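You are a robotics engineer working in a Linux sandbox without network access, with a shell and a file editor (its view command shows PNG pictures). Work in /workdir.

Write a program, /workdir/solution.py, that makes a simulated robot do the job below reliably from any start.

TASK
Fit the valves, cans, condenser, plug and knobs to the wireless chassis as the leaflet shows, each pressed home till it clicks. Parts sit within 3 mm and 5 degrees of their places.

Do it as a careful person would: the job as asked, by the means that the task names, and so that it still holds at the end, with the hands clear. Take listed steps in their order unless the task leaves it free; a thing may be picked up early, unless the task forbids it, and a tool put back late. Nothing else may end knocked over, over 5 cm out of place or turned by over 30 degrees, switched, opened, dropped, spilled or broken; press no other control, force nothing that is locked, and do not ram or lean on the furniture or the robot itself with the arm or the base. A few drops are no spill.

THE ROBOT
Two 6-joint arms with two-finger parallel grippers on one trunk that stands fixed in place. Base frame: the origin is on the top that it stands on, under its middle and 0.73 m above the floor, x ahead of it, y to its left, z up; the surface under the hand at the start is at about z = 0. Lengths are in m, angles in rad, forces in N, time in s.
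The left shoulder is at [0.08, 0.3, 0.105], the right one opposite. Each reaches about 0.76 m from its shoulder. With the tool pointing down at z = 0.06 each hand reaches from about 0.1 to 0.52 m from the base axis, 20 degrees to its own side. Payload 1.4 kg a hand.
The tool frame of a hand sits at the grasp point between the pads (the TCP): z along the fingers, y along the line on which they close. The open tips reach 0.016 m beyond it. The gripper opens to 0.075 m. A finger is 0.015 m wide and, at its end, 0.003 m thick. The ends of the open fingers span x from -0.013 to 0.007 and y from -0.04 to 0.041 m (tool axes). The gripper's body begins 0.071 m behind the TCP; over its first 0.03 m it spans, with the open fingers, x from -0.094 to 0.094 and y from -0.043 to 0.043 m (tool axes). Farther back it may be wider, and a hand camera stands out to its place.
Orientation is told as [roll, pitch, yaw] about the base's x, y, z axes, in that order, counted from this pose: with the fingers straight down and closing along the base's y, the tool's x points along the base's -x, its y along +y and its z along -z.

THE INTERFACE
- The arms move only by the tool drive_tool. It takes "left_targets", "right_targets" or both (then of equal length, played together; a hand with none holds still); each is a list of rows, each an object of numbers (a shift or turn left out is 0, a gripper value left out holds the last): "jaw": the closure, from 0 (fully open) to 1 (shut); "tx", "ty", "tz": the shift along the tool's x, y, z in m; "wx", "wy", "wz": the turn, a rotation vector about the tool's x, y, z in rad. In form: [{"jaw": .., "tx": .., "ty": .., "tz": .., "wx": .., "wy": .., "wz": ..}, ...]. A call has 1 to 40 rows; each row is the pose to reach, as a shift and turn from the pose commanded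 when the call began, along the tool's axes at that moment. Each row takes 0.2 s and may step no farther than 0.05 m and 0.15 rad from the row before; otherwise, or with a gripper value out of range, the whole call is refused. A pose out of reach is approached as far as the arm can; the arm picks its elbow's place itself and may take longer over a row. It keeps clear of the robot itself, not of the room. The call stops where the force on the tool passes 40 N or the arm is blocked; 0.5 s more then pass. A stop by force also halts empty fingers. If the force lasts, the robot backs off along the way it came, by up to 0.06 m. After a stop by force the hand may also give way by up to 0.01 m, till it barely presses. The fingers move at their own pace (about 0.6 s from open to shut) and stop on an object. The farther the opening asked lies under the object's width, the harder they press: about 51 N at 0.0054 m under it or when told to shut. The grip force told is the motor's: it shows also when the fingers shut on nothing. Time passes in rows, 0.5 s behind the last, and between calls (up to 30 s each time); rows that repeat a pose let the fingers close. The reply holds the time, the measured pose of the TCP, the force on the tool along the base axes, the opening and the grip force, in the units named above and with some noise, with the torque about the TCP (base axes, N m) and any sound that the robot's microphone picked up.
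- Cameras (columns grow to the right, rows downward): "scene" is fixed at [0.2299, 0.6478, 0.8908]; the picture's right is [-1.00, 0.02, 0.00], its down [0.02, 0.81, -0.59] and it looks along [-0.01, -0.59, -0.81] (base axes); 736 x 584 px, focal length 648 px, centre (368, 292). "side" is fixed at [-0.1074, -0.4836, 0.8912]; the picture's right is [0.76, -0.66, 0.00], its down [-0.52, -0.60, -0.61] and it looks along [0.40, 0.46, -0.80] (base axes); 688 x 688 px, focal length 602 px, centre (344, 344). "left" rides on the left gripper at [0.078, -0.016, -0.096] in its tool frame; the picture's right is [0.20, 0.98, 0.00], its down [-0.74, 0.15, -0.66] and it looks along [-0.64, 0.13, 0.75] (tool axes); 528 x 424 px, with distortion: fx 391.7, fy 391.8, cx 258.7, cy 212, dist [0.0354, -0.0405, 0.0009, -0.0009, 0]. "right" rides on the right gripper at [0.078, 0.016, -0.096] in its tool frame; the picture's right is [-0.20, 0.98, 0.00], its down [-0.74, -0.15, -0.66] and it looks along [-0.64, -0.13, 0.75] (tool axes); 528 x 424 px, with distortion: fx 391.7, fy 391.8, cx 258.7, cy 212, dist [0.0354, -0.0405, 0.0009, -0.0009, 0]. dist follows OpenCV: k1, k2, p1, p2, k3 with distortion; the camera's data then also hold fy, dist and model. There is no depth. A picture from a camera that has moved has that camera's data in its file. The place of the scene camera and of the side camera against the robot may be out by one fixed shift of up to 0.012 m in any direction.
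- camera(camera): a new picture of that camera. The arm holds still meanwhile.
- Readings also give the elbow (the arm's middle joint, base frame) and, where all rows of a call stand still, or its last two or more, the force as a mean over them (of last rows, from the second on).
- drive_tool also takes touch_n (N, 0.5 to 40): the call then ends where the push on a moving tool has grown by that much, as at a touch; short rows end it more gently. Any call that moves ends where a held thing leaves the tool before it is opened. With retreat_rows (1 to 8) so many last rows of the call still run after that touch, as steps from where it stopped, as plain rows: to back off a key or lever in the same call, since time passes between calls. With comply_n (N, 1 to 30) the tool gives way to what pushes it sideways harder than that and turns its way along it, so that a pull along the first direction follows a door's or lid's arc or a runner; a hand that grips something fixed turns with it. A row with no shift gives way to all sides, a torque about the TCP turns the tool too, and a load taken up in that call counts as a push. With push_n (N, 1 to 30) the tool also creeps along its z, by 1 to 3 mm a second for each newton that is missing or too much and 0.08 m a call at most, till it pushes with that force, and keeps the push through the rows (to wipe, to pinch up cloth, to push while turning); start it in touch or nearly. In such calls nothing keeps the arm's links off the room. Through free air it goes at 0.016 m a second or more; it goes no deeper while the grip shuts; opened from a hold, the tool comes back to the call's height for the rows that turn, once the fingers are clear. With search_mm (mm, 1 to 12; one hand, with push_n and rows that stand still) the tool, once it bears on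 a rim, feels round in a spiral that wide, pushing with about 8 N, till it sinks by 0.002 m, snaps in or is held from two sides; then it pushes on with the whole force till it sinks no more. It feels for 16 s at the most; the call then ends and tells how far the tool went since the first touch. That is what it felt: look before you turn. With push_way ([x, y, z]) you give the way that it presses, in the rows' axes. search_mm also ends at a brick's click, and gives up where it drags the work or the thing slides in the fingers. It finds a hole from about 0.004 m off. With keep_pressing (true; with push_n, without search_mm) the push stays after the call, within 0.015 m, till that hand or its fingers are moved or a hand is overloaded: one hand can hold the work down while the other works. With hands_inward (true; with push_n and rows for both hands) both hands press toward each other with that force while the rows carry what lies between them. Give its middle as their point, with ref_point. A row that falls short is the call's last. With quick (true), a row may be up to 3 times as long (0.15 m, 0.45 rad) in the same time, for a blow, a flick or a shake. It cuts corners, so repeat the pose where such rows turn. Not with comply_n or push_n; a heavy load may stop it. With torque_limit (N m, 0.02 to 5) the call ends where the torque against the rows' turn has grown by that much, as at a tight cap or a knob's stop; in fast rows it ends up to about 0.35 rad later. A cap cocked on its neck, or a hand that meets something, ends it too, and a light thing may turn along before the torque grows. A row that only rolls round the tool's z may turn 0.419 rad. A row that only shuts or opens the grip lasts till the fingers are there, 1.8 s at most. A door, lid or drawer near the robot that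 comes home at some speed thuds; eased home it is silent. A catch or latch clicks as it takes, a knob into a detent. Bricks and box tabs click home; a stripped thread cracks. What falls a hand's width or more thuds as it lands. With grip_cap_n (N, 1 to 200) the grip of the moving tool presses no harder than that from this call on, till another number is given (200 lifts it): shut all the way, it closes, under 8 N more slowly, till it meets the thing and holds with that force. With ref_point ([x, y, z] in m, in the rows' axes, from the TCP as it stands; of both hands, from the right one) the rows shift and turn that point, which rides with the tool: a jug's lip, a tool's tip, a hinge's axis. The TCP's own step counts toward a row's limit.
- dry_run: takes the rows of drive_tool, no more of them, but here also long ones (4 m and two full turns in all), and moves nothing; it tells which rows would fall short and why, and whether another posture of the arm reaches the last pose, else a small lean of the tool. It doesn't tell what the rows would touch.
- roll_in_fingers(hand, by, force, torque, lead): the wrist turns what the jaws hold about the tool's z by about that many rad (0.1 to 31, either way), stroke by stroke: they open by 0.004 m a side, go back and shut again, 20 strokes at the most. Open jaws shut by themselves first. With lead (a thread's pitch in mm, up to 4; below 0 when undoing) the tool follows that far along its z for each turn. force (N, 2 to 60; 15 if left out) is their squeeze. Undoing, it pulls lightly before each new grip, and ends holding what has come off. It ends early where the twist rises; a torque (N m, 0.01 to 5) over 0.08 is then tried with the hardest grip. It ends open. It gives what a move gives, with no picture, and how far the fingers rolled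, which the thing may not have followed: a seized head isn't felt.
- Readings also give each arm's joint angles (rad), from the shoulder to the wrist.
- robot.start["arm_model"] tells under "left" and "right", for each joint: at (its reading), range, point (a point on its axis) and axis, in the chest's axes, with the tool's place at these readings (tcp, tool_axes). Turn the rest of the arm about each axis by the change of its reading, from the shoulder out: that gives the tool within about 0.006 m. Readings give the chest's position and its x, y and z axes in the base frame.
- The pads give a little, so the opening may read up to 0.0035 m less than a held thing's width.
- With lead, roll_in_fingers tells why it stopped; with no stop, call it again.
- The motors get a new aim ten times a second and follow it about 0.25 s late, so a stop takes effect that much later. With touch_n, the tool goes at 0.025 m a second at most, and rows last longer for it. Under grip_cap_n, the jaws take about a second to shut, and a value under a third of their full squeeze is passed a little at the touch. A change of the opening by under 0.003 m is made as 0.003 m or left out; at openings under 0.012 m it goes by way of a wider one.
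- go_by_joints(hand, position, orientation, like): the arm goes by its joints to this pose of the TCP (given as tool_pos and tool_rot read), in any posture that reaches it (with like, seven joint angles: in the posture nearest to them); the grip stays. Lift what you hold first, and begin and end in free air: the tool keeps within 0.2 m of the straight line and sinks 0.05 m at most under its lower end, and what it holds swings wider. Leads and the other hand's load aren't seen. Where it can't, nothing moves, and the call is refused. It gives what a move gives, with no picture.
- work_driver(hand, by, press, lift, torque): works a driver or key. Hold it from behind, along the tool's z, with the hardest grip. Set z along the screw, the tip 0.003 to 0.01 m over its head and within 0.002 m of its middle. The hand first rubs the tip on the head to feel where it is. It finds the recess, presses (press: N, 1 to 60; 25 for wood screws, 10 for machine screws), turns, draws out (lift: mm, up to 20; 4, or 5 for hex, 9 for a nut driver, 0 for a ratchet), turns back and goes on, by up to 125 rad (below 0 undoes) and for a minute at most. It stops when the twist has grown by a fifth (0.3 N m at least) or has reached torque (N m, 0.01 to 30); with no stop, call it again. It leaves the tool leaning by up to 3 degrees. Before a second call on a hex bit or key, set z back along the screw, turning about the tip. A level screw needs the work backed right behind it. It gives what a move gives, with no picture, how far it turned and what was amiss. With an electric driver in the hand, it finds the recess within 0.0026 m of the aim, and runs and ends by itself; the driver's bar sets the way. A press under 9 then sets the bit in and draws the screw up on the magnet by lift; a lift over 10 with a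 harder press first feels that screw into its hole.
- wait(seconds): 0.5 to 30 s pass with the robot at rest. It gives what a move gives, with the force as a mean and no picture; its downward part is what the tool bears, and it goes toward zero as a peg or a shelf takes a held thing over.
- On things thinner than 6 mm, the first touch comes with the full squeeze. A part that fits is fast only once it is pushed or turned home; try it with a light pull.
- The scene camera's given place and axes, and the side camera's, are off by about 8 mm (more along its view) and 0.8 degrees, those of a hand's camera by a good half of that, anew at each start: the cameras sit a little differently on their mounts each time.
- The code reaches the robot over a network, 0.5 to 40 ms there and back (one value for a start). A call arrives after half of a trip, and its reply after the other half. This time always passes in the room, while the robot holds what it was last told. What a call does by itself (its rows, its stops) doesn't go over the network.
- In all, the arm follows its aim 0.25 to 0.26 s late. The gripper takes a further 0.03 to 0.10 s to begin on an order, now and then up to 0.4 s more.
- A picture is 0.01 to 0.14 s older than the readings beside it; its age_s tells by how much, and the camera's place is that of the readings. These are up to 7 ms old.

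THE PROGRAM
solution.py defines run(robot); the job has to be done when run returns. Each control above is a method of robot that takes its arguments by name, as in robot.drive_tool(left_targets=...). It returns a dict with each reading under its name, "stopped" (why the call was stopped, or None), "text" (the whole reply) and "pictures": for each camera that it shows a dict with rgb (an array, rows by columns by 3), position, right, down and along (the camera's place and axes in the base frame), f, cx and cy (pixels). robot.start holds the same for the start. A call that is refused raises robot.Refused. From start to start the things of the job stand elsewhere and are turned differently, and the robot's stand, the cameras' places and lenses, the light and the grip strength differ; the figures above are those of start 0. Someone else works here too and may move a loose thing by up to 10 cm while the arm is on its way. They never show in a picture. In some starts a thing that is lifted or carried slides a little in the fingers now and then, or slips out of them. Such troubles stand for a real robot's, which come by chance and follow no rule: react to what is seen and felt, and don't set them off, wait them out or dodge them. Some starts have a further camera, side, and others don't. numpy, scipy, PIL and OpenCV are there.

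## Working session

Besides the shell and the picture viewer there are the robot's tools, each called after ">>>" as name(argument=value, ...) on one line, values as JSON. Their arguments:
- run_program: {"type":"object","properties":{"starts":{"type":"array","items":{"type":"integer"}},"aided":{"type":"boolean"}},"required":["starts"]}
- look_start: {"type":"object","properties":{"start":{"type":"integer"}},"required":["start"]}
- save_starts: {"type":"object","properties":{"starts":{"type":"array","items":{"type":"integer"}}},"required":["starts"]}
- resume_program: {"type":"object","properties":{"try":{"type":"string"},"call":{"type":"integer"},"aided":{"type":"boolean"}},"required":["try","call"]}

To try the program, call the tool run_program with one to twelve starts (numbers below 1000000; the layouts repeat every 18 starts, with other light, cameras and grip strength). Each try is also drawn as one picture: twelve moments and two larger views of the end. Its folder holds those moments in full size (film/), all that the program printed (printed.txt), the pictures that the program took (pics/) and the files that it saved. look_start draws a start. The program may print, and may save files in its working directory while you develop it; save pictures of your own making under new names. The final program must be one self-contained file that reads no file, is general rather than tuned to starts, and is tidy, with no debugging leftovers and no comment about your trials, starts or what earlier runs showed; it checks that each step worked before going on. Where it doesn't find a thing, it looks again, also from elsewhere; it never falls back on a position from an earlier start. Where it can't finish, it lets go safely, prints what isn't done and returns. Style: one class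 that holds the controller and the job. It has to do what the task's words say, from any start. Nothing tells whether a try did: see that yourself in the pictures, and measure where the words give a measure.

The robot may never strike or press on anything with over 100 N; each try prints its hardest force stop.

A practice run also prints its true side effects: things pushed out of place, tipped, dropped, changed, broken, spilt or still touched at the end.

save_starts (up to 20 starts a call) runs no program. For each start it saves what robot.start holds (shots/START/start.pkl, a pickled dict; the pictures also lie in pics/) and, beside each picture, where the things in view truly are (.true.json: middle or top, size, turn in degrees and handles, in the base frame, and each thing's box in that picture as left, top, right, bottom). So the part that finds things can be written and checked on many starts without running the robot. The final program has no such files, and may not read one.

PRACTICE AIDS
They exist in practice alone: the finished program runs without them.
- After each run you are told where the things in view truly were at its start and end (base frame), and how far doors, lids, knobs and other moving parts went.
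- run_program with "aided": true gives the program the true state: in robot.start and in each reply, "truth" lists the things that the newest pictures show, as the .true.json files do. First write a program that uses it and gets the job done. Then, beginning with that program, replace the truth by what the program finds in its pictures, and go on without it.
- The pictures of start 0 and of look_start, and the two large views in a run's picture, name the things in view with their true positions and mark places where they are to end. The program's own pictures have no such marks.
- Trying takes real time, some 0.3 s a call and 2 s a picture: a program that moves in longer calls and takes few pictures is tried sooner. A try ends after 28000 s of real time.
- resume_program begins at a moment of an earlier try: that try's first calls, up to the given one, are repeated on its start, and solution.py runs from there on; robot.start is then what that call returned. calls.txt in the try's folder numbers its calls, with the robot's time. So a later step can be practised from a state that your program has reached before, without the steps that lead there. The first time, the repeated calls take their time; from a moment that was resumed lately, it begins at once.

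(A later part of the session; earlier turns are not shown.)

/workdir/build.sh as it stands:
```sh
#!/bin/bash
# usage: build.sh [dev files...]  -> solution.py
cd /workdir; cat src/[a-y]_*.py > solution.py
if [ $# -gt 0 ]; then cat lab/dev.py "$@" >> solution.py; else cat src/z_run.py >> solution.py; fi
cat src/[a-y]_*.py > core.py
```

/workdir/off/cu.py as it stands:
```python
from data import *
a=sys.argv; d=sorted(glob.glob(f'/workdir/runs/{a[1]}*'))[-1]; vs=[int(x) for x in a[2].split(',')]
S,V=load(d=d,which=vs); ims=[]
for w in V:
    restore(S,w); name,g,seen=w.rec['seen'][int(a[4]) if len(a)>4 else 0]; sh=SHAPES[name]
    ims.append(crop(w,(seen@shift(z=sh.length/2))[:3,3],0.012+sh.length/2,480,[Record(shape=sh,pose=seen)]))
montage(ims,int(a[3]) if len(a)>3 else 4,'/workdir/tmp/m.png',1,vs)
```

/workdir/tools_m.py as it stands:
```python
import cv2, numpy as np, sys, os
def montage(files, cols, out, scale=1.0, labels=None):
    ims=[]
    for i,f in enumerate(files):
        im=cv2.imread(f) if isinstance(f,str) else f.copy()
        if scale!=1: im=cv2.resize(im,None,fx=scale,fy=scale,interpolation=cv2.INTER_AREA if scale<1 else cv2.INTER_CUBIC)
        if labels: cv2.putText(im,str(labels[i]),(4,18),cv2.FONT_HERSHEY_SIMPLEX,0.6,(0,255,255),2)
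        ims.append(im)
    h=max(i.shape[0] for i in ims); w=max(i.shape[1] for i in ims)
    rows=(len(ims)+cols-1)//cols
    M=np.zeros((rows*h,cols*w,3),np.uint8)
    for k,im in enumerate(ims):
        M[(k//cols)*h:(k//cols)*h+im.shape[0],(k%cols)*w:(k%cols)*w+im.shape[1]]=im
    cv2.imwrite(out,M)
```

```bash
cd /workdir && cat src/e_plan.py; cat src/b_xgrips.py
```

```text
    # ---- Planning: how to take a part, to pass it on and to put it in ----

    def path_costs(self, hand, paths, widths, things, costs, groups):
        """Adds to each cost that of leading the hand along a path which starts at a grip.

        Of each group of paths only the cheapest is kept.
        """
        costs = costs.copy()
        for some in batches(np.isfinite(costs)):
            costs[some] += 3 * tightness(self.joints_for(hand, paths[some])[1].min(1), 0.2, 0.03)
        for steps, wanted in ((slice(0, 1), 0.0045), (slice(1, None), 0.008)):
            for some in batches(np.isfinite(costs)):
                fingers = place_balls(paths[some, steps], finger_balls(widths[some], FINE_MARKS, SWEEP)[:, None])
                costs[some] += 4 * tightness(self.gap_to_things(fingers, things).min(1), wanted, -SWEEP)
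                costs[some] += np.clip(0.3 - self.gap_to_clutter(fingers[:, 0]) / 0.015, 0, 2)
        for some in batches(np.isfinite(costs)):
            joints = self.joints_for(hand, paths[some][:, [0, -2, -1]])[0]
            gap = self.room(hand, joints, palm_balls(hand), things, rest_posture(OTHER[hand]))
            costs[some] += 4 * tightness(gap.min(1), 0.018, 0.004)
            costs[some] += np.clip(0.3 - self.gap_to_clutter(place_balls(paths[some, 0], palm_balls(hand))) / 0.015, 0, 3)
        best = costs.reshape(groups, -1).argmin(1) + np.arange(groups) * (len(costs) // groups)
        return Record(costs=costs[best], tools=paths[best, 0], index=best)

    def pick_costs(self, hand, part, grips, but=()):
        """For each grip, the cheapest way to reach it where the part lies and to lift the part."""
        tools = (part.pose @ spins_of(part.shape, 24) @ grips.poses[:, None]).reshape(-1, 4, 4)
        paths = np.stack([tools, tools @ shift(z=-0.006), tools @ shift(z=-0.02), shift(z=0.02) @ tools,
                          shift(z=LIFT) @ tools, tools @ shift(z=-APPROACH)], 1)
        each = len(tools) // len(grips.poses)
        costs = np.repeat(grips.costs, each) + 0.5 * tightness(-tools[:, 2, 2], 1, 0.45) + 4 * tools[:, 2, 1] ** 2
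        costs[np.abs(tools[:, 2, 1]) > 0.6] = np.inf
        costs += repeat_costs(hand, part, tools)
        return self.path_costs(hand, paths, np.repeat(grips.widths, each), self.things(but=[part, *but]), costs,
                               len(grips.poses))

    def least_pick_cost(self, part, but=()):
        return min(30, *(self.pick_costs(hand, part, grips_of(part.name), but).costs.min() for hand in SIDES))

    def shoves_of(self, part):
        """Yields ways to push a part, or to roll a lying one, with the shut fingertips, with the cost of its grip there."""
        balls, things = place_balls(part.pose, part_balls(part.shape)), self.things(but=[part])
        middle, (low, high) = place(part.pose, part.shape.bounds.centre)[0], np.sort(balls[:, 2])[[0, -1]]
        leans, spins = grid((-0.25, 0, 0.25, 0.5), circle_of(12))
        for quarter, far in itertools.product(range(4), (ROLL, PUSH, 2 * PUSH)):
            heading = on_table(part.pose @ turn("y", -np.pi / 2)) @ turn("z", quarter * np.pi / 2)
            way, rolled = far * heading[:3, 0], far == ROLL
            passed = place_balls(shift(*(np.linspace(0.25, 1, 4)[:, None] * way + 0.003 * UP).T), balls)
            if rolled and (quarter % 2 == 0 or abs(part.pose[2, 2]) > 0.5) or self.gap_to_things(passed, things).min() < -0.0015:
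                continue
            if rolled:
                tip, stroke = np.r_[middle[:2], high - 0.003] - 0.25 * way, 2 * way - 0.002 * UP
            else:
                behind = ((balls[:, :3] - middle) @ unit(way)).min() - 0.013
                tip, stroke = np.r_[middle[:2], low + 0.008] + behind * unit(way), way + 0.008 * unit(way)
            moved = Record(name=part.name, shape=part.shape, pose=shift(*way) @ part.pose, tried=[])
            tools = shift(*tip - heading[:3, 3]) @ heading @ turn("y", leans) @ turn("z", spins) @ DOWN @ shift(z=-FINGER[-1, 0])
            down, across = (np.stack([shift(*step) @ tools for step in steps], 1) for steps in (
                np.outer((0, 0.02, LIFT), UP), (0 * UP, stroke / 2, stroke, stroke + LIFT * UP)))
            cost, shut = self.least_pick_cost(moved, [part]) + 20 * far + 0.5 * np.abs(leans), np.zeros(len(tools))
            for hand in SIDES:
                costs = cost + repeat_costs(hand, part, tools)
                costs = self.path_costs(hand, down, shut, things + [part] * (not rolled), costs, len(tools)).costs
                best = self.path_costs(hand, across, shut, things, costs, 1)
                yield Record(cost=best.costs[0], hand=hand, tool=best.tools[0], way=way, stroke=stroke)

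    def sight_gaps(self, hand, tools, part, step):
        """How far the things that stand on the chassis keep from the camera's line of sight to a seat."""
        eyes, foot = (tools @ self.arms[hand].mount)[:, None, :3, 3], (self.chassis.pose @ step.seat)[:3, 3] + step.rim * UP
        shares = np.broadcast_to(np.linspace(0.15, 0.7, 6)[:, None], (len(tools), 6, 1))
        cone = np.concatenate([eyes + shares * (foot - eyes), shares * part.shape.bounds.half[1]], -1)
        return self.gap_to_things(cone, [self.chassis])

    def put_costs(self, hand, part, grips, step):
        """For each grip, the cheapest way to lower the part to its seat in view, to press it home and to leave it."""
        chassis, spins = self.chassis, spins_of(part.shape, 24)
        tools = (chassis.pose @ step.seat @ spins @ grips.poses[:, None]).reshape(-1, 4, 4)
        held = np.repeat(grips.poses, len(spins), 0)
        top = np.maximum(step.clear + 0.01, part.shape.length + 0.022 - held[:, 2, 3])
        paths = shift(z=np.c_[0 * top, 0 * top + 0.006, top / 2, top]) @ tools[:, None]
        costs = grips.costs + tightness(grips.slants + 0.8, 0.8, 0) + 4 * tightness(1.1 - grips.slants, 0.75, 0)
        if part.name == "plug":   # its body hides its pins from straight above
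            costs += np.minimum(3 * tightness(grips.slants + 0.2, 0.55, -np.inf), 1)
        costs = np.repeat(costs, len(spins)) + repeat_costs(hand, part, tools)
        joints, margin = self.joints_for(hand, tools)
        costs[margin < 0.03] = np.inf
        for some in batches(np.isfinite(costs)):
            seen = place(inverse(tools[some] @ self.arms[hand].mount) @ chassis.pose, chassis.shape.edges[::8, :3])
            seen = (np.abs(seen[..., 0]) < 0.62 * seen[..., 2]) & (np.abs(seen[..., 1] / seen[..., 2] + 0.22) < 0.28)
            leads = -self.force_leads(hand, joints[some], held[some])[..., 2]
            aims = joints[some] + np.clip(31 * leads, -LEAD_LIMITS, LEAD_LIMITS)
            costs[some] += 2 * tightness(seen.mean(1), 0.2, 0) + 6 * tightness(1 / np.abs(leads / LEAD_LIMITS).max(1) - 12, 20, 0)
            costs[some] += 3 * tightness(self.own_room(hand, aims), 0.02, 0)
            costs[some] += 3.5 * tightness(self.sight_gaps(hand, tools[some], part, step) + 0.015, 0.03, -1).clip(0, 1)
            costs[some] += tightness(np.minimum(aims - JOINT_LOW, JOINT_HIGH - aims).min(1), 0.05, 0.02)
        return self.path_costs(hand, paths, np.repeat(grips.widths, len(spins)), self.things(but=[part]), costs,
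                               len(grips.poses))

    def best_pass(self, giver, part, firsts, first_costs, seconds, second_costs):
        """The cheapest way to pass a part from one of the first grips to one of the second, or None."""
        spins = spins_of(part.shape, 12)
        i, j, k = grid(spread_out(firsts, first_costs, 24), spread_out(seconds, second_costs, 30), np.arange(len(spins)))
        first, second, costs = firsts.poses[i], spins[k] @ seconds.poses[j], first_costs[i] + second_costs[j]
        gaps, best = np.full(len(i), FAR), None
        totals = np.where((first[:, :3, 2] * second[:, :3, 2]).sum(1) < 0.6, costs, np.inf)
        for most, back_first, back_second in ((len(i), 0, 0), (600, 0, 0.012), (400, 0.012, 0), (300, 0, 0.03), (200, 0.03, 0)):
            totals[np.argsort(totals)[most:]] = np.inf
            for some in batches(np.isfinite(totals)):
                gaps[some] = np.minimum(gaps[some], gap_in_passing(
                    giver, first[some] @ shift(z=-back_first), second[some] @ shift(z=-back_second),
                    firsts.widths[i[some]], seconds.widths[j[some]]))
                totals[some] = costs[some] + 4 * tightness(gaps[some], 0.011, 0.001)
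        for n in np.argsort(totals)[:60]:
            if totals[n] < (best.cost - 0.2 if best else np.inf):
                meeting = self.meeting(giver, first[n], second[n])
                if meeting and (best is None or totals[n] + meeting.cost < best.cost):
                    best = Record(cost=totals[n] + meeting.cost, first=i[n], second=second[n], width=seconds.widths[j[n]],
                                  pose=meeting.pose)
        return best

    def meeting(self, giver, first, second, count=4000):
        """The best pose in the air for a part that both hands hold by these grips, or None."""
        poses = shift(*self.random.uniform((0.2, -0.18, 0.15), (0.44, 0.18, 0.32), (count, 3)).T)
        poses[:, :3, :3] = Rotation.from_quat(self.random.normal(size=(count, 4))).as_matrix()
        costs, postures, things = 3 * (poses[:, 2, 3] - 0.15), {}, self.things()
        for hand, grip in ((giver, first), (OTHER[giver], second)):
            postures[hand], margin = self.joints_for(hand, poses[:, None] @ grip @ shift(z=[0, -APPROACH]))
            costs += 2 * tightness(margin.min(1), 0.25, 0.08) + 0.5 * np.maximum(np.abs(postures[hand][:, 0, 4]) - 1, 0)
        live = np.argsort(costs)[:min(30, np.isfinite(costs).sum())]
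        if not len(live):
            return None
        links = {}
        for hand in SIDES:
            balls = self.hand_balls(hand, 0.05)
            costs[live] += 2 * tightness(self.room(hand, postures[hand][live], balls, things).min(1), FAR, BERTH)
            links[hand] = self.arm_balls(hand, postures[hand][live, 0], balls)
        for hand in SIDES:
            gap = gap_between(np.concatenate(links[hand][:3], -2), np.concatenate(links[OTHER[hand]], -2))
            costs[live] += 2 * tightness(gap, FAR, 0.012)
        best = live[costs[live].argmin()]
        return Record(cost=costs[best], pose=poses[best]) if np.isfinite(costs[best]) else None

    def plan(self, part, step=None):
        """The cheapest way on for a part that lies or is held: to its seat, to the other hand, or only aside."""
        grips = grips_of(part.name)
        puts = functools.cache(lambda hand: self.put_costs(hand, part, grips, step))
        if part.hand:
            firsts = grip_table(part.shape, self.arms[part.hand].grip[None])
            firsts.costs[:], firsts.widths[:] = np.minimum(firsts.costs, 2), self.arms[part.hand].opening + 0.0015
            picks = {part.hand: Record(costs=firsts.costs, tools=self.tool(part.hand)[None])}
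        else:
            firsts, picks = grips, {hand: self.pick_costs(hand, part, grips) for hand in SIDES}
        plans = [Record(cost=pick.costs.min() + ASIDE_COST, hand=hand, first=pick.costs.argmin(), put=None, passing=None)
                 for hand, pick in picks.items()]
        hands = sorted((hand for hand in picks if step and np.isfinite(picks[hand].costs.min())),
                       key=lambda hand: picks[hand].costs.min())
        for hand in hands:
            put = self.put_costs(hand, part, firsts, step) if part.hand else puts(hand)
            costs = picks[hand].costs + put.costs
            plans.append(Record(cost=costs.min(), hand=hand, first=costs.argmin(), put=put.tools[costs.argmin()], passing=None))
        for hand in hands:
            if picks[hand].costs.min() + PASSING_COST < min(each.cost for each in plans):
                passing = self.best_pass(hand, part, firsts, picks[hand].costs, grips, puts(OTHER[hand]).costs + PASSING_COST)
                if passing:
                    plans.append(Record(cost=passing.cost, hand=hand, first=passing.first, put=None, passing=passing))
        best = min(plans, key=lambda each: each.cost)
        best.tool, best.width = picks[best.hand].tools[best.first], firsts.widths[best.first]
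        return best


# ---- Grips. A grip is the tool's pose in the part's frame ----

SWEEP = 0.003        # the least that each finger stands off a part before it closes
APPROACH = 0.055     # the hand comes to a grip in a straight line from so far back
LIFT = 0.05
ROLL, PUSH = 0.014, 0.04   # how far a part is rolled or pushed clear
PASSING_COST, ASIDE_COST = 1.5, 6
GUESSED, SEEN, FELT = 0.003, 0.001, 0.0001             # how well a part's distance from the camera is known
TOUCH, PRESSES = 6, (11, 15, 18, 21, 24, 27, 30, 33)   # N
PULLS = (-8, -12, -15, -18, -21, -24)
CROOKED = np.radians(4.2)
ATTEMPTS, PATIENCE = 16, 9000                          # for each step; s for the whole job
DOUBT = 7                                              # after so many tries a part is sought afresh


def tightness(gap, wanted, least):
    """A cost that grows as a gap falls under what is wanted, and has no end under the least."""
    return np.where(gap < least, np.inf, np.maximum(1 - gap / wanted, 0) ** 2)


def repeat_costs(hand, part, tools):
    """A cost for poses of the tool like those that have been tried with this part."""
    return sum(1.5 * np.exp(-(norm(to_vector(inverse(tool) @ tools) * np.repeat((1, 0.04), 3)) / 0.015) ** 2)
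               for tried_hand, tool in part.tried if tried_hand == hand)


def batches(chosen):
    """The indices of the chosen ones, so many at a time as take little memory."""
    indices = np.flatnonzero(chosen)
    return [indices[first:first + 200] for first in range(0, len(indices), 200)]


def judge_grips(shape, poses):
    """The opening of each grip, and a cost for how little of the part the pads hold."""
    heights = np.arange(0.5, shape.length / MM, 1.0)
    halves = MM * np.array([np.interp(heights, *np.transpose(side)[::-1]) for side in shape.sides])
    halves = halves[(np.abs(poses[:, 0, 1]) > 0.7) * (len(halves) - 1)]
    x, _, z = np.moveaxis(place(inverse(poses), MM * heights[:, None] * (0, 0, 1)), -1, 0)
    back, front, _ = finger_section(z)
    inset = np.minimum(np.minimum(x - back, front - x), FINGER[-1, 0] - z)
    half = (halves * (inset > -0.002)).max(1)
    held = ((inset > 0.0015) & (x > -0.012) & (z > -0.018) & (halves > half[:, None] - 0.0005)).sum(1)
    palm = np.min([gap_to(each, place(inverse(poses), part_balls(shape)[:, :3])).min(-1) for each in PALM], 0)
    lengthwise = np.abs(poses[:, 2, 1]) > 0.7
    return (np.where(lengthwise, shape.length, 2 * half),
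            np.where(lengthwise, 1.5, 2 * tightness(held * (half > 0), 18, 5)) + tightness(palm, 0.015, 0.006))


@functools.cache
def grips_of(name):
    """All sound grips of a part, but for its spin. Slant is the angle between tool and part, nought from the top."""
    shape = SHAPES[name]
    height, slant, depth, spin = grid(np.arange(0.002, shape.length, 0.003 if shape.length < 0.04 else 0.005),
                                      np.radians(np.arange(-180, 180, 10)), (0, -0.004, -0.008, -0.011),
                                      np.pi / 2 * np.arange(len(shape.sides)))
    poses = shift(z=height) @ turn("z", spin) @ DOWN @ turn("y", -slant) @ shift(z=depth)
    sound = np.isfinite(judge_grips(shape, poses)[1]) & ((np.abs(np.sin(slant)) > 0.4) | (depth == 0) | (shape.length < 0.04))
    side, depth = grid((-1, 1), (0, -0.005, -0.01) if shape.round and shape.length < 0.065 else [])
    by_the_ends = shift(z=shape.length / 2) @ turn("x", side * np.pi / 2) @ shift(z=depth)
    return grip_table(shape, np.vstack([poses[sound], by_the_ends]))


def grip_table(shape, poses):
    widths, costs = judge_grips(shape, poses)
    slants = np.where(np.abs(poses[:, 2, 1]) > 0.7, np.pi, np.arctan2(-poses[:, 2, 0], -poses[:, 2, 2]))
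    return Record(poses=poses, widths=widths, costs=costs, slants=slants)


def spins_of(shape, count):
    """Turns about a part's axis that leave it as it was."""
    return turn("z", circle_of(count if shape.round else 2))


def spread_out(grips, costs, count):
    """The cheapest grips that differ from each other."""
    marks, costs, chosen = place(grips.poses, np.array([(0, 0, 0), (0.02, 0, -0.03)])), costs.copy(), []
    while len(chosen) < count and np.isfinite(costs.min()):
        chosen.append(costs.argmin())
        apart = norm(marks - marks[chosen[-1]]).max(1)
        costs += np.where(apart < 0.003, np.inf, 0.5 * np.exp(-(apart / 0.012) ** 2))
    return np.array(chosen, int)


def gap_in_passing(giver, first, second, first_widths, second_widths):
    """The least gap between two grippers with these poses in one frame."""
    gaps = []
    for hand, pose, own, other in ((giver, inverse(second) @ first, first_widths, second_widths),
                                   (OTHER[giver], inverse(first) @ second, second_widths, first_widths)):
        balls = [place_balls(pose, each) for each in (finger_balls(own, FINE_MARKS, SWEEP), palm_balls(hand)[::2])]
        gaps.append(gap_to_gripper(np.float32(np.concatenate(balls, -2)), np.float32(other), SWEEP))
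    return np.minimum(*gaps)
```

```bash
cd /workdir && awk '$1>1540 && $1<1670' runs/034_start68/out.txt | grep -v "MB \|chassis off\|nudge\|settle" | cut -c1-210 | tail -30; grep -n "accept brown knob" runs/034_start68/out.txt | cut -c1-200; ./build.sh lab/j1.py; cd off; OMP_NUM_THREADS=1 python3 cu.py 034_start68 216,217,218,219,220,221,229,233,238,240,241,244 4; cat data.py
```

```text
1596.3  2080 c785    FEEL_RIM left cream knob
1596.3  2081 c785     see v207 cream knob rating 0.96 n 159 moved [-0.0 0.0 0.1 mm | 0.0 -0.0 0.0 deg] tilt 0.6 ('T', [-5, 3, 1], 1)
1596.3  2081 c785     part against seat [-1.3 -0.7 20.1 mm | -0.2 -0.4 -0.1 deg] ('TRUE', [1.3, 1.8, 20.0], 1, 0.065, 28)
1596.3  2081 c785     LOWER left
1604.2  2090 c792     see v208 cream knob rating 0.96 n 159 moved [-0.1 0.0 0.1 mm | -0.0 0.0 -0.0 deg] tilt 0.6 ('T', [-6, 2, 0], 1)
1604.2  2090 c792     part against seat [1.5 4.3 13.5 mm | -0.4 -0.4 -1.4 deg] ('TRUE', [-4.5, -0.7, 13.0], 1, 0.059, 27)
1604.2  2090 c792     see v208 cream knob rating 0.95 n 159 moved [-0.0 0.1 -0.1 mm | -0.0 -0.6 0.2 deg] tilt 1.2 ('T', [-5, 0, 0], 1)
1604.2  2090 c792     see v208 cream knob rating 0.94 n 157 moved [0.0 0.0 -0.1 mm | 0.0 -0.2 0.1 deg] tilt 1.4 ('T', [-5, 0, 0], 1)
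1607.0  2094 c794    see v209 cream knob rating 0.94 n 157 moved [0.0 0.0 -0.1 mm | 0.2 0.0 0.0 deg] tilt 0.8 ('T', [-5, -1, 1], 2)
1607.0  2095 c794    part against seat [-5.1 -0.5 14.3 mm | -0.1 0.8 -0.3 deg] ('TRUE', [4.9, -4.9, 14.0], 2, 0.06, 28)
1607.0  2095 c794    LOWER left
1617.0  2107 c803    SET_UPRIGHT left cream knob
1617.0  2108 c803     see v210 cream knob rating 0.94 n 158 moved [0.1 0.0 -0.0 mm | 0.0 -0.2 0.1 deg] tilt 0.5 ('T', [-5, 1, 0], 0)
1617.0  2108 c803     part against seat [0.7 -0.2 1.1 mm | -0.1 -0.6 -0.7 deg] ('TRUE', [0.5, -0.3, 1.0], 0, 0.047, 28)
1617.0  2108 c803     see v210 cream knob rating 0.94 n 157 moved [-0.4 0.2 0.3 mm | 0.1 0.2 -0.0 deg] tilt 0.3 ('T', [-5, 2, 0], 0)
1617.0  2108 c803     STANCE cream knob held [-0.4 0.2 1.4 mm | -0.0 -0.4 0.0 deg] tilt 0.4 ('TRUE', [0.5, -0.3, 1.0], 0, 0.047, 28)
1617.0  2108 c803    FORCE_TILL_HEARD left
1626.1  2123 c810    see v211 cream knob rating 0.94 n 158 moved [-0.3 0.4 0.3 mm | -0.1 0.3 0.0 deg] tilt 0.6 ('T', [-5, 1, 0], 0)
1626.1  2123 c810    STANCE cream knob held [-0.3 0.4 0.3 mm | -0.2 -0.5 -0.0 deg] tilt 0.5 ('TRUE', [0.5, -0.3, 0.0], 0, 0.046, 28)
1628.2  2125 c811    jaws left 55.8 -> 56.3 0.1
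1628.2  2126 c811    FINAL cream knob ('TRUE', [0.5, -0.3, 0.0], 0, 0.046, 28)
1628.2  2126 c811    BACK_OUT left
1630.1  2127 c812  WORK_ON brown knob
1630.1  2127 c812   INSPECT brown knob
1653.2  2141 c819    accept brown knob rating 0.78 [ 0.2202 -0.1755  0.0165] tilt 142 votes 0.0 moved 0.7
1653.2  2153 c819   plan brown knob right pass cost 2.7 (-160, 4) w 27.0 (20, 21)
1653.2  2153 c819   PICK brown knob
1653.2  2153 c819    TAKE right brown knob
1667.2  2160 c820     jaws right 45.0 -> 45.7 0.1
1669.5  2162 c821     see v216 brown knob rating 0.81 n 105 moved [-1.4 0.5 1.8 mm | -3.1 0.4 0.0 deg] tilt 142.4 ('T', [-7, 0, 0], 36)
11: 222.9   387 c66    accept brown knob rating 0.91 [ 0.2412 -0.285   0.0204] tilt 2 votes 0.0 
16: 222.9   504 c66    accept brown knob rating 0.84 [ 0.2205 -0.1762  0.0145] tilt 130 votes 0.0 
27: 222.9   520 c66   accept brown knob rating 0.91 [ 0.2408 -0.2837  0.0204] tilt 2 votes 0.0 moved 1.4
29: 222.9   521 c66   accept brown knob rating 0.84 [ 0.2201 -0.1748  0.0162] tilt 139 votes 0.0 moved 2.2
766:1362.1  1819 c644    accept brown knob rating 0.90 [ 0.24   -0.2839  0.0202] tilt 1 votes 0.0 moved 0.9
982:1653.2  2141 c819    accept brown knob rating 0.78 [ 0.2202 -0.1755  0.0165] tilt 142 votes 0.0 moved 0.7
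1069:1870.5  2421 c919    accept brown knob rating 0.78 [ 0.168  -0.4079  0.0109] tilt 174 votes 0.0 moved 2.8
1090:1922.3  2611 c938    accept brown knob rating 0.81 [ 0.1666 -0.4076  0.0107] tilt 175 votes 0.0 moved 1.5
1556:2403.6  3182 c1257     accept brown knob rating 0.90 [0.1985 0.4324 0.0137] tilt 92 votes 0.0 
1560:2422.1  3195 c1262    accept brown knob rating 0.88 [0.1981 0.4322 0.0136] tilt 91 votes 0.0 moved 0.4
import sys, os, glob, json, pickle, numpy as np, cv2
sys.path.insert(0, '/workdir')
from core import *
import core
from tools_m import montage
np.set_printoptions(precision=4, suppress=True, linewidth=220)
def run_dir(n): return sorted(glob.glob(f'/workdir/runs/01[567]_start{n}'))[-1]
class Fake:
    class Refused(Exception): pass
    def __init__(s, n): s.start = pickle.load(open(f'/workdir/shots/{n % 18}/start.pkl', 'rb'))
def truth_of(n):
    out = []
    for f in ('scene', 'side', 'left', 'right'):
        p = f'/workdir/shots/{n % 18}/pics/000_{f}.true.json'
        if os.path.exists(p):
            for t in json.load(open(p))['things']:
                if not any(u['name'] == t['name'] and np.linalg.norm(np.subtract(u['centre'], t['centre'])) < 0.02 for u in out): out.append(t)
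    return out
def load(n=None, d=None, which=None):
    cal = d is None; d = d or run_dir(n); n = int(d.split('start')[-1]); L = pickle.load(open(d + '/log.pkl', 'rb'))
    S = Assembler(Fake(n)); S.L = L
    for h, a in S.arms.items(): a.errors, a.mount = L['errors'][h], L['mounts'][h]
    if cal:
        C = pickle.load(open(f'/workdir/tmp/cal{n}.pkl', 'rb'))
        for h, a in S.arms.items(): a.errors = C['e'][h]
    for k, p in L['fixtures'].items(): S.fixtures[k].pose = p
    S.sightings = [Record(**{'name': 'chassis', **s}) for s in L['sightings']]
    files = [f for f in sorted(glob.glob(d + '/pics/*.png'), key=lambda f: int(os.path.basename(f).split('_')[0])) if not os.path.basename(f).startswith('000')]
    views = []
    for i, (v, f) in enumerate(zip(L['views'], files)):
        if which is not None and i not in which: continue
        pic = dict(v['picture'], rgb=cv2.imread(f)[..., ::-1])
        w = S.view_of(v['hand'], pic, v['postures']); w.index, w.file, w.rec = i, f, v; views.append(w)
    return S, views
def bgr(view, gain=1): return np.ascontiguousarray((np.clip(((view.tone / WHITE) ** 2 - 0.01) * gain, 0, 1) * 255).astype(np.uint8)[..., ::-1])
def draw(im, view, thing, colour=(0, 255, 0), solids=None, k=1, spacing=3):
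    _, px, _ = outline(view, thing.shape, thing.pose, solids or (), spacing)
    for x, y in (px + 0.5) * k - 0.5: cv2.circle(im, (int(x * 16), int(y * 16)), 8, colour, -1, cv2.LINE_AA, 4)
    return im
def ground(n, S):
    G = pickle.load(open(f'/workdir/tmp/cal{n}.pkl', 'rb')); G = dict(fixtures=G['f'], parts=G['p'])
    for k, p in G['fixtures'].items(): S.fixtures[k] = Record(shape=FIXTURES[k], pose=p, hand=None, name=k)
    return [Record(name=k, shape=SHAPES[k], pose=p, hand=None, match=m, fitted=False, sure=True, failed=[]) for k, p, m in G['parts']]
def crop(v, centre, half=0.06, size=220, things=(), solids=None):
    px = project(v, centre[None])[0]; r = half * v.lens[0, 0] / norm(centre - v.camera[:3, 3]); k = size / 2 / r
    M = np.array([[k, 0, size / 2 - k * px[0]], [0, k, size / 2 - k * px[1]]]); im = cv2.warpAffine(bgr(v), M, (size, size), flags=cv2.INTER_CUBIC)
    for t, colour in zip(things, [(0, 255, 0), (0, 0, 255), (255, 255, 0)] * 9):
        for x, y in outline(v, t.shape, t.pose, solids or (), 3)[1] * k + M[:, 2]: cv2.circle(im, (int(x * 16), int(y * 16)), 8, colour, -1, cv2.LINE_AA, 4)
    return im

def restore(S, v):
    """Sets S to the state at which a view was taken."""
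    r = v.rec; S.parts = [Record(name=k, shape=SHAPES[k], pose=p, hand=h, votes=0.0, tried=[], last_seen=None, setbacks=0, shoves=0) for k, p, h in r['parts']]
    for k, p in r['fixtures'].items(): S.fixtures[k].pose = p
    for h, a in S.arms.items():
        a.errors = r['errors'][h]; a.joints, a.opening = v.postures[h]; a.lag = np.zeros(6); a.part = None
        if h in r['grips']: a.part = [p for p in S.parts if p.hand == h][0]; a.grip = r['grips'][h][1]
    left = [p.name for p in S.parts]; S.chassis.shape = FIXTURES['chassis']
    for k in r.get('done', None) if 'done' in r else [k for k, st in enumerate(STEPS) if [x.name for x in STEPS[k:]].count(st.name) > left.count(st.name)]:
        S.chassis.shape = with_part(S.chassis.shape, SHAPES[STEPS[k].name], STEPS[k].seat)
    S.locate(v)
def show(d, which, cols=3, scale=1.0, out='/workdir/tmp/m.png', plain=False):
    S, V = load(d=d, which=which); ims = []
    for v in V:
        restore(S, v); im = bgr(v)
        if not plain:
            held = [p for p in S.parts if p.hand]
            draw(im, v, Record(shape=S.chassis.shape, pose=v.rec.get('chassis', S.chassis.pose)), (0, 255, 0) if 'chassis' in v.rec else (0, 255, 255), solids_in(held))
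            for name, guess, seen in v.rec.get('seen', [])[:1]: draw(im, v, Record(shape=SHAPES[name], pose=seen), (255, 0, 255))
            if 'seen' not in v.rec:
                for p in S.things(but=[S.chassis]): draw(im, v, p, (255, 255, 0))
        ims.append(im)
    montage(ims, cols, out, scale, [v.index for v in V]); return S, V
```

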